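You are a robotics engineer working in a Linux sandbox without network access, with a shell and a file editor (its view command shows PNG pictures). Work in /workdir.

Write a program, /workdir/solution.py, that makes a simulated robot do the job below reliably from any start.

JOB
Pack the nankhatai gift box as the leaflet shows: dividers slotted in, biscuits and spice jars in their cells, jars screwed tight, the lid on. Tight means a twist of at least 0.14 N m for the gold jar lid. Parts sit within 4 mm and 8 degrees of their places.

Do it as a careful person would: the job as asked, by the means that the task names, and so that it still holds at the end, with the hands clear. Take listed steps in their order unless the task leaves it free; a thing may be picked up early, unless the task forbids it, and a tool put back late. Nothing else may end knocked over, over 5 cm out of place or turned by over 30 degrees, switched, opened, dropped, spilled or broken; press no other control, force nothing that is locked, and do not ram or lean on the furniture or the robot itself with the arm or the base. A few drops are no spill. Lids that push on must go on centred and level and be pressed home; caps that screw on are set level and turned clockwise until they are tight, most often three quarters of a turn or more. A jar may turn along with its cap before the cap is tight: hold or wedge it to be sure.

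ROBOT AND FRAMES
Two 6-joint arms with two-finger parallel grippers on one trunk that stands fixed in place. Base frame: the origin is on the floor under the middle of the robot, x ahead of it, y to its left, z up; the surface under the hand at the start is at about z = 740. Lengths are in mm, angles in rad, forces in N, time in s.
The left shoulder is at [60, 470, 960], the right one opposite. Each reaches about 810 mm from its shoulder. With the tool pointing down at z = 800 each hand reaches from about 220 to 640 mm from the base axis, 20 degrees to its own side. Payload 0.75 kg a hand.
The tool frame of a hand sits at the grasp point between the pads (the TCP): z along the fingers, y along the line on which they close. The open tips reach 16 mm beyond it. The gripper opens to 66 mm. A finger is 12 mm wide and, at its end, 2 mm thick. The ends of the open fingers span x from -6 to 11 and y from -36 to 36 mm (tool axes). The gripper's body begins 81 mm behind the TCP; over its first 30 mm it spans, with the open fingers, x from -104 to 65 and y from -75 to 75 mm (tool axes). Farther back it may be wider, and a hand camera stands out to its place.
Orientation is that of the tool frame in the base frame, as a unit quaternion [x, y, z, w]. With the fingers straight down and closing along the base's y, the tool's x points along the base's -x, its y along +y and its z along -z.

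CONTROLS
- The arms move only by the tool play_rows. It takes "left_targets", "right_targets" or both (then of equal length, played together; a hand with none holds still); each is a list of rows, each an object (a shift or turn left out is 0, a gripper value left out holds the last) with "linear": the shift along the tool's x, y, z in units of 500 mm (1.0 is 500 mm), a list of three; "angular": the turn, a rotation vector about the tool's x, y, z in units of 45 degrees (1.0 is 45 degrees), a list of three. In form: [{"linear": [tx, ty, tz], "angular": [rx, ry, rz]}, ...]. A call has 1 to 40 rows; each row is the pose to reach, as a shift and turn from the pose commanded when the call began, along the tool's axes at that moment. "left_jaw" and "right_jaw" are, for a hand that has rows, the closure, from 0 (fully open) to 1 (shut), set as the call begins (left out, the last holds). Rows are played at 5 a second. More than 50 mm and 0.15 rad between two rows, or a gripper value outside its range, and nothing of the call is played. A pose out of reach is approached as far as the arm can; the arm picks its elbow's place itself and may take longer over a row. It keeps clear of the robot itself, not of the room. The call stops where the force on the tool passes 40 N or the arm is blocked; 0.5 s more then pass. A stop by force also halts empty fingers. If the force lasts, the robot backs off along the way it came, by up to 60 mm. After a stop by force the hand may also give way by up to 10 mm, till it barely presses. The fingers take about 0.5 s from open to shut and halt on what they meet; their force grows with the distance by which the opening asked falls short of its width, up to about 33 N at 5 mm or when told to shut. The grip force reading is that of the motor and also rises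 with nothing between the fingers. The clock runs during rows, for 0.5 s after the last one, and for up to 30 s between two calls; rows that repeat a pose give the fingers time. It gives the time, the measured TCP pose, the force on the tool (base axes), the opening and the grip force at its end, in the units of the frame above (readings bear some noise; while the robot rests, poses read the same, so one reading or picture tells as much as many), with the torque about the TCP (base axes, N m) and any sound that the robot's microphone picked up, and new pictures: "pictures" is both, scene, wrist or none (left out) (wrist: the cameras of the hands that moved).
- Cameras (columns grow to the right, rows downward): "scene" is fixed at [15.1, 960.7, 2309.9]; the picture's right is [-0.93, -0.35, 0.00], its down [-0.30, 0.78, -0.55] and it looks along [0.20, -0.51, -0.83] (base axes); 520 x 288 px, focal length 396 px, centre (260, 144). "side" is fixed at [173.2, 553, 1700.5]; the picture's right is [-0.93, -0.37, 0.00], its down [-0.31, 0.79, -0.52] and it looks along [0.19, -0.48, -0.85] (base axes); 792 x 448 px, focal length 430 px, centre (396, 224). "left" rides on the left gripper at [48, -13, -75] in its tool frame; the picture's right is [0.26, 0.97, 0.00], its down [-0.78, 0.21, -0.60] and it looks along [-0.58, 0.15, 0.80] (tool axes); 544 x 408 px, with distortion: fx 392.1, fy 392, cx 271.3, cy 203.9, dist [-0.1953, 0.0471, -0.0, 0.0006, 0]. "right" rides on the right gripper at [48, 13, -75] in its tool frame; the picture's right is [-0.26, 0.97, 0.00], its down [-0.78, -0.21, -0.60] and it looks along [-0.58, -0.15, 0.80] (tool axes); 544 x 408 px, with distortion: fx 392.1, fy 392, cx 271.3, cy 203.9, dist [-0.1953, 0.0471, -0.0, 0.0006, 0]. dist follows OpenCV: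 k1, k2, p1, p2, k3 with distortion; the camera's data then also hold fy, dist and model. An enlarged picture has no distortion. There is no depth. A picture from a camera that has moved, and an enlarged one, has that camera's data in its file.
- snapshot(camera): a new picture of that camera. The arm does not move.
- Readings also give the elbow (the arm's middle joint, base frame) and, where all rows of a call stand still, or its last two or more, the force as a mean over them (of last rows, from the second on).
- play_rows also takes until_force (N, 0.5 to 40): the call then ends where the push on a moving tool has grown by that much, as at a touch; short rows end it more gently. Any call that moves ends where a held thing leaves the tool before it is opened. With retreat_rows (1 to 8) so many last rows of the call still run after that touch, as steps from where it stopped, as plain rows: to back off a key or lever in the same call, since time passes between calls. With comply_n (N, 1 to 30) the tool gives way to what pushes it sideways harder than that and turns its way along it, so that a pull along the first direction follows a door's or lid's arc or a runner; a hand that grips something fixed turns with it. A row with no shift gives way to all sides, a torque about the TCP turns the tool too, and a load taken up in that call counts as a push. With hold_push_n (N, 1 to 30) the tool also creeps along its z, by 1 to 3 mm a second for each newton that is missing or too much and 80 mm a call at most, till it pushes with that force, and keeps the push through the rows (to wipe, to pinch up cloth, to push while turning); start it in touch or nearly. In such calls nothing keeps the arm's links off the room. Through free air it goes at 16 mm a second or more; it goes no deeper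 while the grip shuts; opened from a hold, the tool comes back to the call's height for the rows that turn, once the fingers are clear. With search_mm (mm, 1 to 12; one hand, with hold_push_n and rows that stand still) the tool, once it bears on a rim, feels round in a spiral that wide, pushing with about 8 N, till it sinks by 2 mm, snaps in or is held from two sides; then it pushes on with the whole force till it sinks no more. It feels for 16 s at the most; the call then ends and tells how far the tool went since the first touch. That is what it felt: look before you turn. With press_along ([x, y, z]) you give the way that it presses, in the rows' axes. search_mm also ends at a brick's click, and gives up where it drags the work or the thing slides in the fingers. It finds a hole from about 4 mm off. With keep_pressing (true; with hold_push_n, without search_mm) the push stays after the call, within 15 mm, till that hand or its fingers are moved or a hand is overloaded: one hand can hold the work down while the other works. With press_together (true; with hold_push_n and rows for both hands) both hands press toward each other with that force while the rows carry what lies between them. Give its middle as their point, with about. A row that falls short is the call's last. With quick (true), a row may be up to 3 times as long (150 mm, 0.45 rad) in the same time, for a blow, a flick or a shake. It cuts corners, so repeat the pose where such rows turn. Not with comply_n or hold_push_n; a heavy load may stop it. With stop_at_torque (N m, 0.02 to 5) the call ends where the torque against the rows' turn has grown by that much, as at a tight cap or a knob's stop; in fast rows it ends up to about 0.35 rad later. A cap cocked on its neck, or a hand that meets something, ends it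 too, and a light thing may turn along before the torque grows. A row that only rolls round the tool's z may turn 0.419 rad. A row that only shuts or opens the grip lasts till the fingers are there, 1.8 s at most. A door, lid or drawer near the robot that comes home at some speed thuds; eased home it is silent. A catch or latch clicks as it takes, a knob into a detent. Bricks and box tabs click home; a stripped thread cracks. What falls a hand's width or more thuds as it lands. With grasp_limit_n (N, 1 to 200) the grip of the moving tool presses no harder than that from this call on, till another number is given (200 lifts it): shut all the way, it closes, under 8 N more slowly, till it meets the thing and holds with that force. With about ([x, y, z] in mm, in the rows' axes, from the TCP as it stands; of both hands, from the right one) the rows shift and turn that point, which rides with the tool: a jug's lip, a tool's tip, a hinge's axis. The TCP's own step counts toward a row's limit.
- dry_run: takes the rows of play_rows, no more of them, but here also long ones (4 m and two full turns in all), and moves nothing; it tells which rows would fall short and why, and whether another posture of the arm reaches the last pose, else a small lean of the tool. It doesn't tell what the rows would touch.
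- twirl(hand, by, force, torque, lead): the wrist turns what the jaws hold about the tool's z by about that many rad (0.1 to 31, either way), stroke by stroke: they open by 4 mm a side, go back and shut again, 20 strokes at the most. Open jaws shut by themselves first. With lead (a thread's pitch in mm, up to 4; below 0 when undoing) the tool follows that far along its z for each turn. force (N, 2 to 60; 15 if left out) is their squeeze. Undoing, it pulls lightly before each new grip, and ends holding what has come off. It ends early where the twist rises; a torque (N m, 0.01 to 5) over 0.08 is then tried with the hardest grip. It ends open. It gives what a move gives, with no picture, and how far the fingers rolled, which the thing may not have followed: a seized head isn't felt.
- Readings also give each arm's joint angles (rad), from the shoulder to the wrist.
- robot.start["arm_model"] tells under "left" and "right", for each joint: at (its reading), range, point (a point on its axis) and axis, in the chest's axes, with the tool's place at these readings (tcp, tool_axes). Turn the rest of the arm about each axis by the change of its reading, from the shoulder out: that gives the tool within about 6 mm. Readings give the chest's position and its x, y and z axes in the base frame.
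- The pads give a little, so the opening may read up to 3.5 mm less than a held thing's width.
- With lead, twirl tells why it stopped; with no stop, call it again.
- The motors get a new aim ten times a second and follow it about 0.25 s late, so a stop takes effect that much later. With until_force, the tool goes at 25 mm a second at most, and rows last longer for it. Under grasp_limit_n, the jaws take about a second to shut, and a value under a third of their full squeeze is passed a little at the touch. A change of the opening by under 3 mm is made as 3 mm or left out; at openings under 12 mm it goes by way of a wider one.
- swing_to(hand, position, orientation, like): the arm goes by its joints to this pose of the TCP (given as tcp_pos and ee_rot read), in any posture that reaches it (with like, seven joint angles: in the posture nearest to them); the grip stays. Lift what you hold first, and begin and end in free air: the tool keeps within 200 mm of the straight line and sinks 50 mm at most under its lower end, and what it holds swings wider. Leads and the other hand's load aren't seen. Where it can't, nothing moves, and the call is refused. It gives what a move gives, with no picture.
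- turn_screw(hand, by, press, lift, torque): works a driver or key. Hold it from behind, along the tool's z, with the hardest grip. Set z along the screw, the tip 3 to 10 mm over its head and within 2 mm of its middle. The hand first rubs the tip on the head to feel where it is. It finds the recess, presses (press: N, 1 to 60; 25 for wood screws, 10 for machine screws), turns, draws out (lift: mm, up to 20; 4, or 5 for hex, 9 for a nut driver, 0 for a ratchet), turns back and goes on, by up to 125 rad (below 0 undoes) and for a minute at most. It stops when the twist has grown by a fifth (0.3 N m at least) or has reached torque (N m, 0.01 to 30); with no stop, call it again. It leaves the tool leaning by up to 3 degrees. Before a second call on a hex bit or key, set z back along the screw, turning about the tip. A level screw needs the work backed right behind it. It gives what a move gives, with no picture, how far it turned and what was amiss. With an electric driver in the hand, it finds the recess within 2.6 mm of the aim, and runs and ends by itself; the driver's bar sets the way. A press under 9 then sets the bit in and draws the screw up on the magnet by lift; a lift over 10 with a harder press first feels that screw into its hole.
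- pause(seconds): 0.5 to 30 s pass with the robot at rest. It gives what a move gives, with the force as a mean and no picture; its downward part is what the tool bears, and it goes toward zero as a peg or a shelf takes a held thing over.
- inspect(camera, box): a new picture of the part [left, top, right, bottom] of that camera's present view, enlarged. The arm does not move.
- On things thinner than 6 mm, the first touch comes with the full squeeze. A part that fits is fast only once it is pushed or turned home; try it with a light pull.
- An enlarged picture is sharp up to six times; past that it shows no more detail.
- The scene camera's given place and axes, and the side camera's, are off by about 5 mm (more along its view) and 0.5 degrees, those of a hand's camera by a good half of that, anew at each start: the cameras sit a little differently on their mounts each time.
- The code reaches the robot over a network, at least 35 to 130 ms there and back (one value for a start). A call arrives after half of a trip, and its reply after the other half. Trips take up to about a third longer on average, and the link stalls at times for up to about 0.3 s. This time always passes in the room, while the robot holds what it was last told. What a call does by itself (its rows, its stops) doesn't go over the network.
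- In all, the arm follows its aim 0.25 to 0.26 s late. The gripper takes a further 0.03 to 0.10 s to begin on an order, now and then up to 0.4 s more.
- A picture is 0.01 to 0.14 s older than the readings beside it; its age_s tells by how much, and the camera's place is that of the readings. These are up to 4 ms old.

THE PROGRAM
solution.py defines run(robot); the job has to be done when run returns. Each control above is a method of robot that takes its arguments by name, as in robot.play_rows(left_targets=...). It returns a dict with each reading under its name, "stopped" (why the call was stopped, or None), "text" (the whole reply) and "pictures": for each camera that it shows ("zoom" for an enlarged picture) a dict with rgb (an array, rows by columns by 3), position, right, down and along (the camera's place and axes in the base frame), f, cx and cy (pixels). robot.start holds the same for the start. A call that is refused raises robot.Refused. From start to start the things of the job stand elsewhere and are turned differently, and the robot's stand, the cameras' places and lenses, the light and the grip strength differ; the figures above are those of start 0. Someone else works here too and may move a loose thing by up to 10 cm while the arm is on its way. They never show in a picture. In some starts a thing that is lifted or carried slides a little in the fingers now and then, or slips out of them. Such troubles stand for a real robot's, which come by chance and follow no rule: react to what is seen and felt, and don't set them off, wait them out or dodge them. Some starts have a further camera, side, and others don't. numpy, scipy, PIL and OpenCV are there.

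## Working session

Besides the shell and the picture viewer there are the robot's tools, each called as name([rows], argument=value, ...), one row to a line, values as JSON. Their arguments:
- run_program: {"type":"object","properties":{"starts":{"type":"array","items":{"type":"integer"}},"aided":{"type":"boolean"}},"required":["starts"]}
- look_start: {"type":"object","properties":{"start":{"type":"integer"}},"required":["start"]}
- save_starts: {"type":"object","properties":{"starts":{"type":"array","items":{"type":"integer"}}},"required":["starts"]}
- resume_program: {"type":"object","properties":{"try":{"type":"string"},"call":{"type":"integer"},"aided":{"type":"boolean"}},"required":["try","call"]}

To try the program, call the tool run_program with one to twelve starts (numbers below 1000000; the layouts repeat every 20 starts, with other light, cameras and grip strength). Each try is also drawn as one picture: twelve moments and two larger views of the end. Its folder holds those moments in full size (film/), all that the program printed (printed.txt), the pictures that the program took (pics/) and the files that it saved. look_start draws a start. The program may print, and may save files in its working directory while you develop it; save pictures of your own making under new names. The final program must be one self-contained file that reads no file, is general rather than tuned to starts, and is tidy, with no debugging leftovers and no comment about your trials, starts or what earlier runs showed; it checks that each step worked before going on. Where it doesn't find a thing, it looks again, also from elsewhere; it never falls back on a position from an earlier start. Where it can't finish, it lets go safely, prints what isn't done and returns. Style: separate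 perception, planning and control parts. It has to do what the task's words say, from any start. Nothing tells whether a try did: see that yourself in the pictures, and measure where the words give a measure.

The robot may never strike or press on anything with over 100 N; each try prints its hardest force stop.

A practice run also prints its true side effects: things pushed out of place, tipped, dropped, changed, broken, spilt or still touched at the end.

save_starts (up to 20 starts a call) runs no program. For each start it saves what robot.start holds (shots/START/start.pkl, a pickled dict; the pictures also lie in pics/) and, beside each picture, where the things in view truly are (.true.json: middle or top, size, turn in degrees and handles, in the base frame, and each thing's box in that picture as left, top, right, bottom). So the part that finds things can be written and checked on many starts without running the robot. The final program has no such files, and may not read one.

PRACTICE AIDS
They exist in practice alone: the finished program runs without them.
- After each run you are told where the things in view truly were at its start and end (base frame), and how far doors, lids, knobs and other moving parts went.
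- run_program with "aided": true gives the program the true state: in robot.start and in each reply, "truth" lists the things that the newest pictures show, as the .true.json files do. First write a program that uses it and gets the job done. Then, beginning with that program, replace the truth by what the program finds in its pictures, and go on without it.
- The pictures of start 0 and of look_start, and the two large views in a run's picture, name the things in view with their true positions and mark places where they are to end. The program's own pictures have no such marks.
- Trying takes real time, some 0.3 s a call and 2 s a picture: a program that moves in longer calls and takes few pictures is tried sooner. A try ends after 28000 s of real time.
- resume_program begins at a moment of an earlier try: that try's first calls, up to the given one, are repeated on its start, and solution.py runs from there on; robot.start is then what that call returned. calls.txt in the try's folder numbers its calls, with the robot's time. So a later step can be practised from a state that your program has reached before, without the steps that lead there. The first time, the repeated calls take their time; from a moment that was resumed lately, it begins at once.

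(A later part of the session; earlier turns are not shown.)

run_program(starts=[24,31], aided=true)

```text
start 24: the program ran to its end; ended at 234 s after 130 calls; force stops 0; side effects: none; picture: runs/022_start24/film.png
truly, at the start (base frame, mm): gift box middle [554.0, -53.0, 753.0], turned -89.0 degrees; long divider middle [582.0, 232.0, 758.0], turned -89.0 degrees; long divider middle [622.0, 233.0, 758.0], turned -89.0 degrees; short divider middle [662.0, 234.0, 758.0], turned -89.0 degrees; short divider middle [702.0, 235.0, 758.0], turned -89.0 degrees; square saffron jar middle [458.0, 238.0, 770.0], turned 120.0 degrees; square pistachio jar middle [514.0, 150.0, 770.0], turned -89.0 degrees; square clove jar middle [398.0, 401.0, 762.0], turned -41.0 degrees; cardamom biscuit case middle [487.0, -305.0, 764.0], turned -90.0 degrees; rose biscuit case middle [378.0, -190.0, 762.0], turned 125.0 degrees; cocoa biscuit case middle [426.0, -474.0, 756.0], turned 139.0 degrees; cocoa biscuit case middle [487.0, -223.0, 764.0], turned -90.0 degrees; rose biscuit case middle [487.0, -387.0, 764.0], turned -90.0 degrees; cardamom biscuit case middle [405.0, -327.0, 764.0], turned 114.0 degrees; gift box lid middle [632.0, -305.0, 786.0], turned -90.0 degrees; gold jar lid middle [622.0, 449.0, 746.0], turned -18.0 degrees
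truly, at the end (base frame, mm): gift box middle [554.0, -53.0, 753.0], turned -89.0 degrees; long divider middle [582.0, 232.0, 758.0], turned -89.0 degrees; long divider middle [622.0, 233.0, 758.0], turned -89.0 degrees; short divider middle [662.0, 234.0, 758.0], turned -89.0 degrees; short divider middle [702.0, 235.0, 758.0], turned -89.0 degrees; square saffron jar middle [458.0, 238.0, 770.0], turned 120.0 degrees; square pistachio jar middle [514.0, 150.0, 770.0], turned -89.0 degrees; square clove jar middle [398.0, 401.0, 762.0], turned -41.0 degrees; cardamom biscuit case middle [487.0, -305.0, 764.0], turned -90.0 degrees; rose biscuit case middle [378.0, -190.0, 762.0], turned 125.0 degrees; cocoa biscuit case middle [426.0, -474.0, 756.0], turned 139.0 degrees; cocoa biscuit case middle [487.0, -223.0, 764.0], turned -90.0 degrees; rose biscuit case middle [487.0, -387.0, 764.0], turned -90.0 degrees; cardamom biscuit case middle [405.0, -327.0, 764.0], turned 114.0 degrees; gift box lid middle [632.0, -305.0, 786.0], turned -90.0 degrees; gold jar lid middle [622.0, 449.0, 746.0], turned -18.0 degrees
search [562.18 -50.84 743.13] 90.53470933448233 364 390 2.5
left  237 272 | left  183 202 | left  331 372 | left  250 276 | left  190 210 | left  245 261 | left  229 241 | left  276 318 | left  329 396 | [1.5 2.2 0.8 5.1 1.5 0.6 2.1 0.9 2.  3. ]
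left cast [0.11 0.09 5.22] [0.   0.   0.04]
right  268 296 | right  188 217 | right  324 381 | right  220 262 | right  226 248 | right  223 249 | right  177 195 | right  324 394 | right  271 322 | [1.5 2.2 0.8 5.1 1.6 0.6 2.1 0.9 2.1 3.  0.5 1.4 1.  1.6 0.9 1.5 0.6 0.9 0.8]
right cast [0.08 0.04 5.25] [0.   0.   0.04]
[array([553.22, -48.59, 160.02])]
[checkpoint cal after call 22]
servo 0.75 [1.89 3.5  1.82 0.54] [0.83 0.86 0.71 1.06 0.53 0.87]
servo 1.54 [1.89 1.79 0.45 1.48] [0.5  1.03 1.27 1.14 1.3  0.82]
servo 1.57 [1.5  0.23 2.94 0.75] [0.9  0.92 0.86 0.9  0.91 1.26]
servo 1.74 [2.04 0.24 0.42 1.  ] [0.96 0.92 1.03 0.91 1.18 1.3 ]
servo 1.99 [1.05 1.36 1.19 1.01] [1.09 0.86 1.1  0.92 0.71 0.79]
servo 1.69 [0.72 1.22 1.86 0.26] [1.22 0.93 1.17 0.93 1.2  0.78]

start 31: the program ran to its end; ended at 214 s after 112 calls; force stops 0; side effects: none; picture: runs/022_start31/film.png
truly, at the start (base frame, mm): gift box middle [452.0, 110.0, 753.0], turned -11.0 degrees; long divider middle [480.0, 400.0, 758.0], turned -90.0 degrees; long divider middle [520.0, 400.0, 758.0], turned -90.0 degrees; short divider middle [560.0, 400.0, 758.0], turned -90.0 degrees; short divider middle [600.0, 400.0, 758.0], turned -90.0 degrees; square saffron jar middle [449.0, 578.0, 762.0], turned 173.0 degrees; square pistachio jar middle [391.0, 298.0, 770.0], turned 118.0 degrees; square clove jar middle [410.0, 480.0, 770.0], turned -90.0 degrees; cardamom biscuit case middle [307.0, -234.0, 764.0], turned 168.0 degrees; rose biscuit case middle [291.0, -70.0, 764.0], turned 125.0 degrees; cocoa biscuit case middle [318.0, -311.0, 756.0], turned 131.0 degrees; cocoa biscuit case middle [387.0, -73.0, 764.0], turned -90.0 degrees; rose biscuit case middle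 [496.0, -339.0, 756.0], turned -41.0 degrees; cardamom biscuit case middle [317.0, -155.0, 764.0], turned -90.0 degrees; gift box lid middle [545.0, -127.0, 786.0], turned 178.0 degrees; gold jar lid middle [330.0, 480.0, 754.0], turned 90.0 degrees
truly, at the end (base frame, mm): gift box middle [452.0, 110.0, 753.0], turned -11.0 degrees; long divider middle [480.0, 400.0, 758.0], turned -90.0 degrees; long divider middle [520.0, 400.0, 758.0], turned -90.0 degrees; short divider middle [560.0, 400.0, 758.0], turned -90.0 degrees; short divider middle [600.0, 400.0, 758.0], turned -90.0 degrees; square saffron jar middle [449.0, 578.0, 762.0], turned 173.0 degrees; square pistachio jar middle [391.0, 298.0, 770.0], turned 118.0 degrees; square clove jar middle [410.0, 480.0, 770.0], turned -90.0 degrees; cardamom biscuit case middle [307.0, -234.0, 764.0], turned 168.0 degrees; rose biscuit case middle [291.0, -70.0, 764.0], turned 125.0 degrees; cocoa biscuit case middle [318.0, -311.0, 756.0], turned 131.0 degrees; cocoa biscuit case middle [387.0, -73.0, 764.0], turned -90.0 degrees; rose biscuit case middle [496.0, -339.0, 756.0], turned -41.0 degrees; cardamom biscuit case middle [317.0, -155.0, 764.0], turned -90.0 degrees; gift box lid middle [545.0, -127.0, 786.0], turned 178.0 degrees; gold jar lid middle [330.0, 480.0, 754.0], turned 90.0 degrees
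search [499.64 133.46 712.42] 79.97867135764167 180 221 2.4
left S143/245 206 211 | left S46/324 34 268 | left S119/342 297 322 | left  219 232 | left  190 191 | left  247 263 | left  243 250 | left  335 350 | left  301 371 | [496.7   2.4   1.4   1.6   0.8   1.3   1.4   1.4   1. ]
left cast [0.03 0.04 5.36] [0.   0.   0.03]
right  268 276 | right  207 225 | right  317 384 | right  238 264 | right  244 252 | right  243 266 | right  216 222 | right  338 372 | right  280 387 | [496.8   2.4   1.4   1.6   0.8   1.3   1.4   1.5   1.    1.1   1.2   2.5   1.7   0.9   1.6   1.6   1.7   1.8]
right cast [0.11 0.06 5.41] [0.02 0.01 0.05]
[array([455.78, 111.14, 295.42])]
[checkpoint cal after call 22]
servo 1.52 [1.54 1.11 1.41 0.95] [1.1  0.91 1.15 0.5  0.91 0.53]
servo 1.3 [1.03 0.79 1.15 1.44] [0.95 0.96 1.1  0.5  0.89 0.5 ]
servo 1.02 [2.86 1.04 2.75 2.14] [0.66 0.98 1.25 0.68 1.03 0.5 ]
servo 2.04 [1.07 1.14 0.7  0.35] [0.82 0.97 1.3  0.65 1.23 0.76]
servo 2.07 [1.31 0.47 1.64 1.3 ] [1.   0.89 1.12 0.5  0.97 0.87]
servo 1.8 [0.99 1.39 1.95 0.96] [1.12 0.82 1.04 0.5  0.62 0.67]
```

```bash
cd /workdir; ls; wc -l src/*.py; cat build.sh; cat src/a_geom.py src/b_vision.py
```

```text
__pycache__
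build.sh
crop.py
err.pkl
fit1.pkl
fit2.pkl
kin.py
kin_test.py
lib0.py
lib1.py
lib2.py
mont.py
pics
run.txt
runs
shots
show_truth.py
show_truth2.py
solution.py
src
start0
t1.py
t10.py
t11.py
t12.py
t13.py
t14.py
t15.py
t2.py
t3.py
t4.py
t5.py
t6.py
t7.py
t8.py
t9.py
truth_all.pkl
v
views.py
vis0.py
  138 src/a_geom.py
  179 src/b_vision.py
  144 src/c_parts.py
   72 src/d_find.py
   28 src/dev.py
   79 src/e_calib.py
  129 src/g_arm.py
   77 src/x0.py
   50 src/x1.py
   10 src/x2.py
   36 src/x3.py
   19 src/x4.py
   27 src/x5.py
   25 src/x6.py
   23 src/x7.py
   45 src/x8.py
   51 src/y1.py
 1132 total
#!/bin/bash
cd /workdir/src; out=""; for n in "$@"; do out="$out $n.py"; done; cat $out > ../solution.py; python3 -m pyflakes ../solution.py 2>/dev/null | head; python3 -m py_compile ../solution.py
"""Packs the nankhatai gift box in the order of its leaflet.

The hands calibrate themselves on the box, find the parts with their cameras,
and look at every part before, while and after they carry it.
Lengths are in mm; a pose is a 4 x 4 matrix in the base frame.
"""
import itertools
from dataclasses import dataclass, field

import cv2
import numpy as np
from scipy import ndimage
from scipy.optimize import least_squares
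from scipy.spatial.transform import Rotation

# =============================================================================
# Geometry
# =============================================================================

DEG = np.pi / 180
EX, EY, EZ = np.eye(3)


def turn(rotvec):
    return Rotation.from_rotvec(rotvec).as_matrix()


def rotvec(matrix):
    return Rotation.from_matrix(matrix[:3, :3]).as_rotvec()


def rot_y(a):
    c, s = np.cos(a), np.sin(a)
    return np.array([[c, 0, s], [0, 1, 0], [-s, 0, c]])


def rot_z(a):
    c, s = np.cos(a), np.sin(a)
    return np.array([[c, -s, 0], [s, c, 0], [0, 0, 1]])


def pose(position=(0, 0, 0), rotation=np.eye(3)):
    out = np.eye(4)
    out[:3, :3], out[:3, 3] = rotation, position
    return out


def flat_pose(x, y, z, yaw=0.0):
    return pose((x, y, z), rot_z(yaw))


def inverse(a):
    return pose(-a[:3, :3].T @ a[:3, 3], a[:3, :3].T)


def apply(a, points):
    return np.asarray(points, float) @ a[:3, :3].T + a[:3, 3]


def shifted(a, shift):
    return pose(a[:3, 3] + shift, a[:3, :3])


def nudged(a, step):
    """The pose shifted by step[:3] and turned about its own origin by step[3:] (base axes)."""
    return pose(a[:3, 3] + step[:3], turn(step[3:]) @ a[:3, :3])


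def difference(a, b):
    """The step that nudges b to a."""
    return np.r_[a[:3, 3] - b[:3, 3], rotvec(a[:3, :3] @ b[:3, :3].T)]


def yaw_of(a):
    return np.arctan2(a[1, 0] - a[0, 1], a[0, 0] + a[1, 1])


def tilt_of(a):
    return np.arccos(min(1.0, abs(a[2, 2])))


def wrapped(angle, period=2 * np.pi):
    return (angle + period / 2) % period - period / 2


def norm(v):
    return np.linalg.norm(v, axis=-1)


def unit(v):
    return v / np.maximum(norm(v), 1e-9)[..., None]


def orthonormal(matrix):
    u, _, v = np.linalg.svd(matrix)
    return u @ v


TOOL_DOWN = rot_y(np.pi)


class Kinematics:
    """Closed-form kinematics of one arm, with the lengths of robot.start["arm_model"]."""

    def __init__(self, start, side):
        model = start["arm_model"][side]
        self.joints = [i for i, axis in enumerate(model["axis"]) if np.any(axis)]
        points = np.array(model["point"])[self.joints] + start["chest position"]
        self.limits = np.array(model["range"])[self.joints]
        self.sense = np.sign(model["axis"][0][2])
        self.shoulder = points[1]
        upper = points[2] - points[1]
        self.upper = norm(upper)
        self.crank = np.arctan2(norm(upper[:2]) * np.sign(upper[:2] @ (points[4] - points[1])[:2]),
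                                upper[2]) - model["at"][1]
        self.fore = norm(points[4] - points[2])
        self.hand = norm(np.add(model["tcp"], start["chest position"]) - points[4])

    def forward(self, q):
        swing = rot_z(self.sense * q[0])
        fore = swing @ rot_y(q[1] + q[2])
        tool = fore @ rot_z(self.sense * q[3]) @ rot_y(q[4]) @ rot_z(self.sense * q[5])
        upper = swing @ rot_y(q[1] + self.crank)
        return pose(self.shoulder + self.upper * upper[:, 2] + self.fore * fore[:, 2]
                    + self.hand * tool[:, 2], tool)

    def inverse(self, tool):
        """Joint angles with the elbow up and the wrist bent down; past its reach the arm is stretched."""
        wrist = tool[:3, 3] - self.hand * tool[:3, 2] - self.shoulder
        heading, out, reach = np.arctan2(wrist[1], wrist[0]), norm(wrist[:2]), norm(wrist)
        bend = np.arccos(np.clip((reach ** 2 - self.upper ** 2 - self.fore ** 2)
                                 / (2 * self.upper * self.fore), -1, 1))
        upper = np.arctan2(out, wrist[2]) - np.arctan2(self.fore * np.sin(bend),
                                                       self.upper + self.fore * np.cos(bend))
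        m = (rot_z(heading) @ rot_y(upper + bend)).T @ tool[:3, :3]
        return np.array([self.sense * heading, upper - self.crank, bend + self.crank,
                         self.sense * np.arctan2(m[1, 2], m[0, 2]), np.arccos(np.clip(m[2, 2], -1, 1)),
                         self.sense * np.arctan2(m[2, 1], -m[2, 0])])


# =============================================================================
# Perception: pictures and the fitting of outlines to them
# =============================================================================

def tones(rgb):
    """Redness, yellowness and brightness as logarithms: their steps don't depend on the light."""
    log = np.log(np.asarray(rgb, np.float32) + 4)
    return np.stack([log[..., 0] - log[..., 1], log[..., 1] - log[..., 2], log.mean(-1)], -1)


def sample(image, pixels):
    grid = pixels.reshape(len(pixels), -1, 2).astype(np.float32)
    out = cv2.remap(image, grid, None, cv2.INTER_LINEAR, borderMode=cv2.BORDER_REPLICATE)
    return out.reshape(pixels.shape[:-1] + image.shape[2:])


class Picture:
    """A picture with the true pose of its camera and a mask of what the fingers hide."""

    def __init__(self, shot, camera, cast=np.zeros(3, np.float32)):
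        self.camera = camera
        self.rgb = shot["rgb"].astype(np.float32)
        self.tones = tones(cv2.GaussianBlur(self.rgb, (0, 0), 0.7)) - cast
        self.size = np.array(self.rgb.shape[1::-1])
        self.focal = np.array([shot["f"], shot.get("fy", shot["f"])])
        self.centre = np.array([shot["cx"], shot["cy"]]) - 0.5
        self.dist = np.array(shot.get("dist", np.zeros(5)))
        self.hidden = np.zeros(self.rgb.shape[:2], np.uint8)

    def project(self, points):
        local = (np.asarray(points, float) - self.camera[:3, 3]) @ self.camera[:3, :3]
        flat = local[..., :2] / np.maximum(local[..., 2:], 1.0)
        x, y = flat[..., 0], flat[..., 1]
        k1, k2, p1, p2, k3 = self.dist
        r2 = np.minimum(x * x + y * y, 1.5)
        gain = 1 + r2 * (k1 + r2 * (k2 + r2 * k3))
        bent = np.stack([x * gain + 2 * p1 * x * y + p2 * (r2 + 2 * x * x),
                         y * gain + 2 * p2 * x * y + p1 * (r2 + 2 * y * y)], -1)
        return bent * self.focal + self.centre

    def shows(self, pixels, margin=3):
        inside = np.all((pixels > margin) & (pixels < self.size - 1 - margin), -1)
        index = np.clip(pixels, 0, self.size - 1).astype(int)
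        return inside & (self.hidden[index[..., 1], index[..., 0]] == 0)

    def hide(self, points, margin=3):
        """Masks the convex body with these corners."""
        hull = cv2.convexHull(np.clip(self.project(points), -4000, 4000).astype(np.int32))
        cv2.fillConvexPoly(self.hidden, hull, 1)
        cv2.polylines(self.hidden, [hull], True, 1, 2 * margin)


class Outline:
    """Points on a part's visible edges, in its own frame.

    Each has the edge's direction, the way across it and the step in tones that is
    expected that way (zero where any step will do).
    """

    def __init__(self):
        self.rows = []

    def add(self, points, along, across, step):
        self.rows.append(np.stack(np.broadcast_arrays(points, along, across, step), 1).astype(float))

    def line(self, a, b, across, step, spacing=6.0):
        a, b = np.asarray(a, float), np.asarray(b, float)
        count = max(2, int(round(norm(b - a) / spacing)))
        self.add(a + np.outer((np.arange(count) + 0.5) / count, b - a), unit(b - a), across, step)

    def ring(self, radius, height, step, keep=None, count=48):
        """A level circle; keep picks its points by their outward normals."""
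        angles = np.arange(count) * 2 * np.pi / count
        outward = np.stack([np.cos(angles), np.sin(angles), 0 * angles], 1)
        outward = outward if keep is None else outward[keep(outward)]
        self.add(radius * outward + height * EZ, np.cross(EZ, outward), outward, step)

    def arrays(self, part_pose):
        rows = np.concatenate(self.rows)
        rotation = part_pose[:3, :3].T
        return apply(part_pose, rows[:, 0]), rows[:, 1] @ rotation, rows[:, 2] @ rotation, rows[:, 3]


@dataclass
class Block:
    """An upright cuboid that stands for a thing in checks of sight and clearance."""
    pose: np.ndarray
    half: np.ndarray

    def cuts(self, eye, points):
        """Which lines of sight from the eye to the points pass through the block."""
        local = inverse(self.pose)
        start = apply(local, eye)
        way = apply(local, points) - start
        way = np.where(abs(way) < 1e-6, 1e-6, way)
        a, b = (-self.half - start) / way, (self.half - start) / way
        enter, leave = np.minimum(a, b).max(1), np.maximum(a, b).min(1)
        return (enter < leave) & (leave > 0) & (enter < 1 - 1.0 / norm(way))

    def distance(self, points):
        return norm(np.maximum(abs(apply(inverse(self.pose), points)) - self.half, 0))


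def find_edges(picture, pixels, normals, steps, reach):
    """Distance along each normal to the best edge within reach pixels, and whether there is one."""
    offsets = np.arange(-reach - 3, reach + 3.01, 0.5)
    sideways = np.stack([normals[:, 1], -normals[:, 0]], 1)
    grid = (pixels[:, None, None] + offsets[None, :, None, None] * normals[:, None, None]
            + np.array([-1, 0, 1])[None, None, :, None] * sideways[:, None, None])
    profile = sample(picture.tones, grid).mean(2)
    change = profile[:, 6:] - profile[:, :-6]
    size = (steps ** 2).sum(1)[:, None]
    strength = np.where(size > 0, (change * steps[:, None]).sum(2) / np.maximum(size, 1e-6),
                        norm(change * [3.5, 3.5, 2.5]))[:, 3:-3]
    near = offsets[6:-6]
    peak = strength >= ndimage.maximum_filter1d(strength, 5, axis=1)
    best = (np.minimum(strength, 1.2) * peak * (1 - 0.4 * (near / (reach + 1)) ** 2)).argmax(1)
    rows = np.arange(len(pixels))
    colours = sample(picture.rgb, grid).mean(2)[rows[:, None], best[:, None] + np.arange(1, 12)]
    span = colours[:, -1] - colours[:, 0]
    mix = ((colours - colours[:, :1]) * span[:, None]).sum(2) / ((span ** 2).sum(1)[:, None] + 1e-6)
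    distance = near[best] + 2.75 - 0.5 * np.clip(mix, 0, 1).sum(1)
    found = (strength[rows, best] > 0.3) & picture.shows(pixels + distance[:, None] * normals, 2)
    return distance, found


@dataclass
class Fit:
    """A part's fitted pose, the information behind it and how much of its outline matched."""
    pose: np.ndarray
    information: np.ndarray
    matched: int
    seen: int

    @property
    def share(self):
        return self.matched / max(self.seen, 1)

    def good(self, share, count):
        return self.share >= share and self.matched >= count


def edge_equations(picture, outline, part_pose, reach, blocks):
    """Linear equations, in pixels, for the nudge that lays the outline on the picture's edges."""
    eye = picture.camera[:3, 3]
    points, along, across, steps = outline(apply(inverse(part_pose), eye)).arrays(part_pose)
    pixels = picture.project(points)
    seen = picture.shows(pixels)
    for block in blocks:
        seen &= ~block.cuts(eye, points)
    if not seen.any():
        return np.zeros((0, 6)), np.zeros(0), 0
    points, along, across, steps, pixels = (a[seen] for a in (points, along, across, steps, pixels))
    slope = (picture.project(points[:, None] + 0.1 * np.eye(3)) - pixels[:, None]) * 10
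    tangent = unit(np.einsum("ni,nij->nj", along, slope))
    normals = np.stack([-tangent[:, 1], tangent[:, 0]], 1)
    normals *= np.where(np.einsum("ni,nij,nj->n", across, slope, normals) < 0, -1, 1)[:, None]
    distance, found = find_edges(picture, pixels, normals, steps, reach)
    gain = np.einsum("nij,nj->ni", slope, normals)
    return np.hstack([gain, np.cross(points - part_pose[:3, 3], gain)])[found], distance[found], len(points)


def fit_outline(pictures, outline, guess, spread, reaches=(10, 6, 3, 2), blocks=(), start=None, slack=1.2):
    """Fits a part's pose to pictures. spread (mm, rad) says how far it may be from the guess."""
    prior = np.diag(1 / np.asarray(spread, float) ** 2) if np.ndim(spread) == 1 else np.linalg.inv(spread)
    current = guess if start is None else start
    for reach in reaches:
        parts = [edge_equations(p, outline, current, reach, blocks) for p in pictures]
        gain, distance = np.vstack([p[0] for p in parts]), np.concatenate([p[1] for p in parts])
        off, step = difference(current, guess), np.zeros(6)
        for scale in np.geomspace(reach, max(0.5, reach / 6), 6):
            weight = 1 / (1 + ((distance - gain @ step) / scale) ** 2) / max(1.0, scale ** 2)
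            information = (gain.T * weight) @ gain
            step = np.linalg.solve(information + prior, (gain.T * weight) @ distance - prior @ off)
        current = nudged(current, step)
    matched = int((abs(distance - gain @ step) < slack).sum())
    return Fit(current, information, matched, sum(p[2] for p in parts))
```

```bash
cd /workdir; cat src/c_parts.py src/d_find.py src/e_calib.py
```

```text
# =============================================================================
# Perception: the shapes of the parts (each part's origin is the middle of its foot)
# =============================================================================

TABLE = 740.0
BOX_FOOT = np.array([106.0, 98.5])      # half sizes; x is the box's long way
BOX_OUTER = np.array([100.5, 93.0])
BOX_INNER = np.array([92.5, 85.0])
BOX_FLOOR, BOX_RIM = 6.3, 27.0
GROOVE_AT = np.array([31.25, 28.75])
GROOVE_HALF = 1.65

GOLD, WOOD, WHITE, RED = np.array([[0.13, 0.69, 0], [0.24, 0.37, 0], [0, 0.09, 0], [1.3, -0.1, 0]])
DARKER, ANY = np.array([0, 0, -0.35]), np.zeros(3)


def walls():
    """For each side of a rectangle: its axis, its outward normal and its direction."""
    return [(axis, sign * np.eye(3)[axis], np.eye(3)[1 - axis]) for axis in (0, 1) for sign in (1, -1)]


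def box_outline(eye):
    out = Outline()
    for axis, normal, along in walls():
        inner, outer, foot, groove = BOX_INNER[axis], BOX_OUTER[axis], BOX_FOOT[axis], GROOVE_AT[1 - axis]
        side = eye @ normal

        def edge(offset, height, a, b, across, step):
            base = offset * normal + height * EZ
            out.line(base + a * along, base + b * along, across, step)

        end = BOX_INNER[1 - axis] - 3
        for a, b in ((-end, -groove - 5), (5 - groove, groove - 5), (groove + 5, end)):
            edge(inner, BOX_FLOOR if side < inner else BOX_RIM, a, b, -normal, WHITE - GOLD)
            if side < inner - 25:
                edge(inner, BOX_RIM, a, b, -normal - EZ, DARKER)
        end = BOX_OUTER[1 - axis] - 2
        covered = (outer - side) * (BOX_RIM - BOX_FLOOR) / max(eye[2] - BOX_RIM, 1.0)
        if side > outer:
            edge(outer, BOX_FLOOR, -end, end, normal, RED - GOLD)
        elif covered < foot - outer - 2:
            edge(outer, BOX_RIM, -end, end, normal, RED - GOLD)
        elif covered > foot - outer + 1:
            edge(outer, BOX_RIM, -end, end, normal, WOOD - GOLD)
        if side > outer + 25:
            edge(outer, BOX_RIM, -end, end, normal - EZ, DARKER)
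        if side < inner - 25:
            for at, lip in itertools.product((-groove, groove), (-1, 1)):
                base = inner * normal + (at + lip * GROOVE_HALF) * along
                out.line(base + (BOX_FLOOR + 2) * EZ, base + (BOX_RIM - 4) * EZ, -lip * along, DARKER, 2.5)
    return out


DIVIDER_HALF, DIVIDER_TOP = 1.25, 21.0


def divider_outline(eye, length, notch_at, notches_up):
    out = Outline()
    side, end = np.sign(eye[1]) * EY, length / 2
    near, far, top = side * DIVIDER_HALF, -side * DIVIDER_HALF, DIVIDER_TOP * EZ
    for a, b in ((4 - end, -notch_at - 4), (4 - notch_at, notch_at - 4), (notch_at + 4, end - 4)):
        out.line(a * EX + far + top, b * EX + far + top, EZ - side, ANY)
        out.line(a * EX + near + top, b * EX + near + top, side - EZ, DARKER)
        out.line(a * EX + near, b * EX + near, side - EZ, ANY)
    for sign in (-1, 1):
        base = sign * end * EX + (far if sign * eye[0] > end else near)
        out.line(base + 4 * EZ, base + 17 * EZ, sign * EX, ANY, 1.5)
        for lip in (-1, 1):
            base = (sign * notch_at + lip * GROOVE_HALF) * EX + near + (12 if notches_up else 4) * EZ
            out.line(base, base + 5 * EZ, -lip * EX, ANY, 1.5)
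    return out


JAR_HALF, JAR_SHOULDER, JAR_TOP, JAR_DISC = 23.0, 30.0, 44.0, 14.5
FILL_HALF, FILL_TOP = 20.5, 28.0


def jar_outline(eye):
    out = Outline()
    out.ring(JAR_DISC, JAR_TOP, ANY)
    for axis, normal, along in walls():
        base = FILL_HALF * normal + FILL_TOP * EZ
        if eye @ normal < FILL_HALF:
            out.line(base - 16 * along, base + 16 * along, normal, ANY, 3)
    return out


CAP_RADIUS, CAP_TOP = 21.0, 12.0


def cap_outline(eye):
    out = Outline()
    out.ring(CAP_RADIUS - 1, CAP_TOP, ANY)
    return out


CASE_RADIUS, CASE_RIM, DOME = 24.0, 22.0, np.array([22.3, 22.3, 11.0])
DOME_MIDDLE = 20.0


def biscuit_outline(eye):
    out = Outline()
    sight = (eye - DOME_MIDDLE * EZ) / DOME
    axis, near = unit(sight), 1 / norm(sight)
    first = unit(np.cross(axis, EX + 0.1 * EY))
    angles = np.arange(48) * np.pi / 24
    radial = np.outer(np.cos(angles), first) + np.outer(np.sin(angles), np.cross(axis, first))
    points = (near * axis + np.sqrt(1 - near ** 2) * radial) * DOME + DOME_MIDDLE * EZ
    out.add(points, unit(np.cross(axis, radial) * DOME), unit(radial / DOME), ANY)
    return out


LID_HALF, LID_WINDOW, LID_TOP = np.array([105.5, 98.0]), np.array([79.5, 72.0]), 55.0
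KNOB_RADIUS, KNOB_TOP = 12.0, 76.0
REDDER = np.array([0.9, -0.1, 0])


def lid_outline(eye):
    out = Outline()
    for axis, normal, along in walls():
        def edge(offset, height, end, across, step):
            base = offset * normal + height * EZ
            out.line(base - end * along, base + end * along, across, step)

        outer, end = LID_HALF[axis], LID_HALF[1 - axis] - 4
        if eye @ normal > outer:
            edge(outer, 0, end, normal - EZ, -REDDER)
        else:
            edge(outer, LID_TOP, end, normal, -REDDER)
        if eye @ normal > outer + 25:
            edge(outer, LID_TOP, end, normal - EZ, DARKER)
        if eye @ normal > -LID_WINDOW[axis]:
            edge(LID_WINDOW[axis], LID_TOP, LID_WINDOW[1 - axis] - 4, normal, REDDER)
    out.ring(KNOB_RADIUS - 2, KNOB_TOP, ANY, count=24)
    return out


def finger_corners(gap, sign):
    """Corners of one finger, a wedge that widens from its tip, in the tool frame."""
    levels = ((16, -3, 9, 2), (-50, -29, 29, 28), (-70, -22, 22, 24))
    return np.array([[x, sign * (gap / 2 + y), z] for z, back, front, thick in levels
                     for x in (back, front) for y in (0, thick)])


# =============================================================================
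# Perception: finding things on the table
# =============================================================================

class TopView:
    """The work area seen from straight above at one height, put together from pictures."""
    LOW, HIGH = np.array([180.0, -680.0]), np.array([820.0, 680.0])

    def __init__(self, pictures, height, step):
        self.step = step
        xs, ys = (np.arange(low, high, step) for low, high in zip(self.LOW, self.HIGH))
        points = np.stack(np.broadcast_arrays(xs[:, None], ys[None], height), -1)
        self.tones, steepest = np.zeros(points.shape, np.float32), np.zeros(points.shape[:2])
        for picture in pictures:
            pixels = picture.project(points)
            steepness = picture.shows(pixels) * unit(picture.camera[:3, 3] - points)[..., 2]
            better = steepness > steepest
            self.tones[better], steepest[better] = sample(picture.tones, pixels)[better], steepness[better]
        self.seen = (steepest > 0.45).astype(np.float32)

    def stencil(self, radius):
        """Offsets (x, y) of the cells of a square stencil."""
        line = np.arange(-(radius // self.step), radius // self.step + 1) * self.step
        return np.stack(np.broadcast_arrays(line[:, None], line[None]), -1)

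    def mean(self, values, mask, least=0.4):
        """The mean of the values under the mask, at each place; nan where too little is seen."""
        mask = mask.astype(np.float32) / mask.sum()
        total, seen = (cv2.filter2D(v, -1, mask, borderType=cv2.BORDER_CONSTANT)
                       for v in (values.astype(np.float32) * self.seen, self.seen))
        return np.where(seen > least, total / np.maximum(seen, least), np.nan)

    def peaks(self, score, least, apart):
        """Places (x, y, score) of the local maxima, the best first."""
        score = np.nan_to_num(score, nan=-9)
        top = ndimage.maximum_filter(score, int(2 * apart / self.step) + 1)
        cells = np.argwhere((score >= top) & (score > least))
        found = np.c_[self.LOW + cells * self.step, score[tuple(cells.T)]]
        return found[np.argsort(-found[:, 2])]


def frame_guesses(pictures, top, outer, inner, channel):
    """Places (x, y, yaw) where a rectangular frame stands out in this channel of the tones."""
    view = TopView(pictures, top, 2.5)
    values, offsets, guesses = view.tones[..., channel], view.stencil(norm(outer + 30)), []
    for yaw in np.arange(0, 180, 6) * DEG:
        local = abs(offsets @ rot_z(yaw)[:2, :2])
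        beyond, within = (local - outer).max(-1), (local - inner).max(-1)
        frame, inside, outside = (view.mean(values, mask) for mask in (
            (beyond < 0) & (within > 0), within < -18, (beyond > 15) & (beyond < 30)))
        guesses += [(score, x, y, yaw) for x, y, score in view.peaks(frame - np.maximum(inside, outside), 0.05, 60)]
    return [guess[1:] for guess in sorted(guesses, reverse=True)[:4]]


def best_fit(pictures, outline, guesses, spread, reaches, **options):
    fits = [fit_outline(pictures, outline, guess, spread, reaches, **options) for guess in guesses]
    return max(fits, key=lambda fit: fit.matched * fit.share, default=None)


def search_box(pictures, spread):
    guesses = [flat_pose(x, y, TABLE, yaw + quarter) for quarter in (0, np.pi / 2)
               for x, y, yaw in frame_guesses(pictures, TABLE + BOX_RIM, BOX_OUTER, BOX_INNER, 1)]
    return best_fit(pictures, box_outline, guesses, spread, (16, 12, 8, 5, 3, 2))


def floor_tones(picture, box):
    """The tones of the empty box's white floor."""
    grid = np.mgrid[-60:61:10, -55:56:10].reshape(2, -1).T
    pixels = picture.project(apply(box, np.c_[grid, np.full(len(grid), BOX_FLOOR)]))
    return sample(picture.tones, pixels[picture.shows(pixels)][None])[0]


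# =============================================================================
# Perception: where a hand truly is
# =============================================================================

class HandModel:
    """Turns a hand's readings into its true pose and that of its camera.

    The errors are: an offset in each joint, a shift and turn of the whole arm, and a
    shift and turn of the camera on its mount. They are fitted to pictures of the box.
    """
    SPREAD = np.r_[np.array([1.2, 0.8, 0.8, 3, 1.2, 2.5]) * DEG, [4] * 3, [0.4 * DEG] * 3, [3] * 3, [0.3 * DEG] * 3]

    def __init__(self, kinematics, reading, shot):
        self.kinematics = kinematics
        self.given_mount = inverse(reading) @ camera_reading(shot)
        self.pivot = pose((420, 0, TABLE))
        self.set_errors(np.zeros(len(self.SPREAD)))

    def set_errors(self, errors):
        self.errors = errors
        values = errors * self.SPREAD
        self.offsets = values[:6]
        self.base = nudged(self.pivot, values[6:12]) @ inverse(self.pivot)
        self.mount = nudged(self.given_mount, values[12:])

    def tool(self, joints):
        return self.base @ self.kinematics.forward(joints + self.offsets)

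    def joints(self, tool):
        return self.kinematics.inverse(inverse(self.base) @ tool) - self.offsets


def camera_reading(shot):
    return pose(shot["position"], orthonormal(np.stack([shot["right"], shot["down"], shot["along"]], 1)))


class Calibration:
    """Fits both hands' errors, and the box's place, to all sightings of the box."""
    FLOOR = np.diag(np.r_[[0.25] * 3, [0.07 * DEG] * 3] ** 2)

    def __init__(self, models):
        self.models = models
        self.places = []
        self.sightings = []

    def new_place(self, box):
        """Begins a series of sightings during which the box stands still."""
        self.places.append(np.r_[box[:2, 3], yaw_of(box) * 100])

    def box(self, place=None):
        x, y, yaw = self.places[-1] if place is None else place
        return flat_pose(x, y, TABLE, yaw / 100)

    def add(self, model, joints, picture, fit):
        covariance = np.linalg.inv(fit.information + np.diag([1e-3] * 3 + [10] * 3)) * 2 + self.FLOOR
        whitening = np.linalg.cholesky(np.linalg.inv(covariance)).T
        self.sightings.append((model, joints, inverse(picture.camera) @ fit.pose, whitening, len(self.places) - 1))

    def misfits(self, places):
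        return np.array([whitening @ difference(model.tool(joints) @ model.mount @ seen, self.box(places[place]))
                         for model, joints, seen, whitening, place in self.sightings])

    def solve(self):
        """Returns each sighting's misfit, in standard deviations."""
        count = len(self.models) * len(HandModel.SPREAD)

        def residuals(x):
            for model, errors in zip(self.models, np.split(x[:count], len(self.models))):
                model.set_errors(errors)
            misfit = self.misfits(x[count:].reshape(-1, 3))
            return np.r_[(misfit / (1 + (norm(misfit)[:, None] / 8) ** 2) ** 0.25).ravel(), x[:count]]

        best = least_squares(residuals, np.concatenate([m.errors for m in self.models] + self.places),
                             x_scale="jac", max_nfev=12).x
        residuals(best)
        self.places = list(best[count:].reshape(-1, 3))
        return norm(self.misfits(self.places))
```

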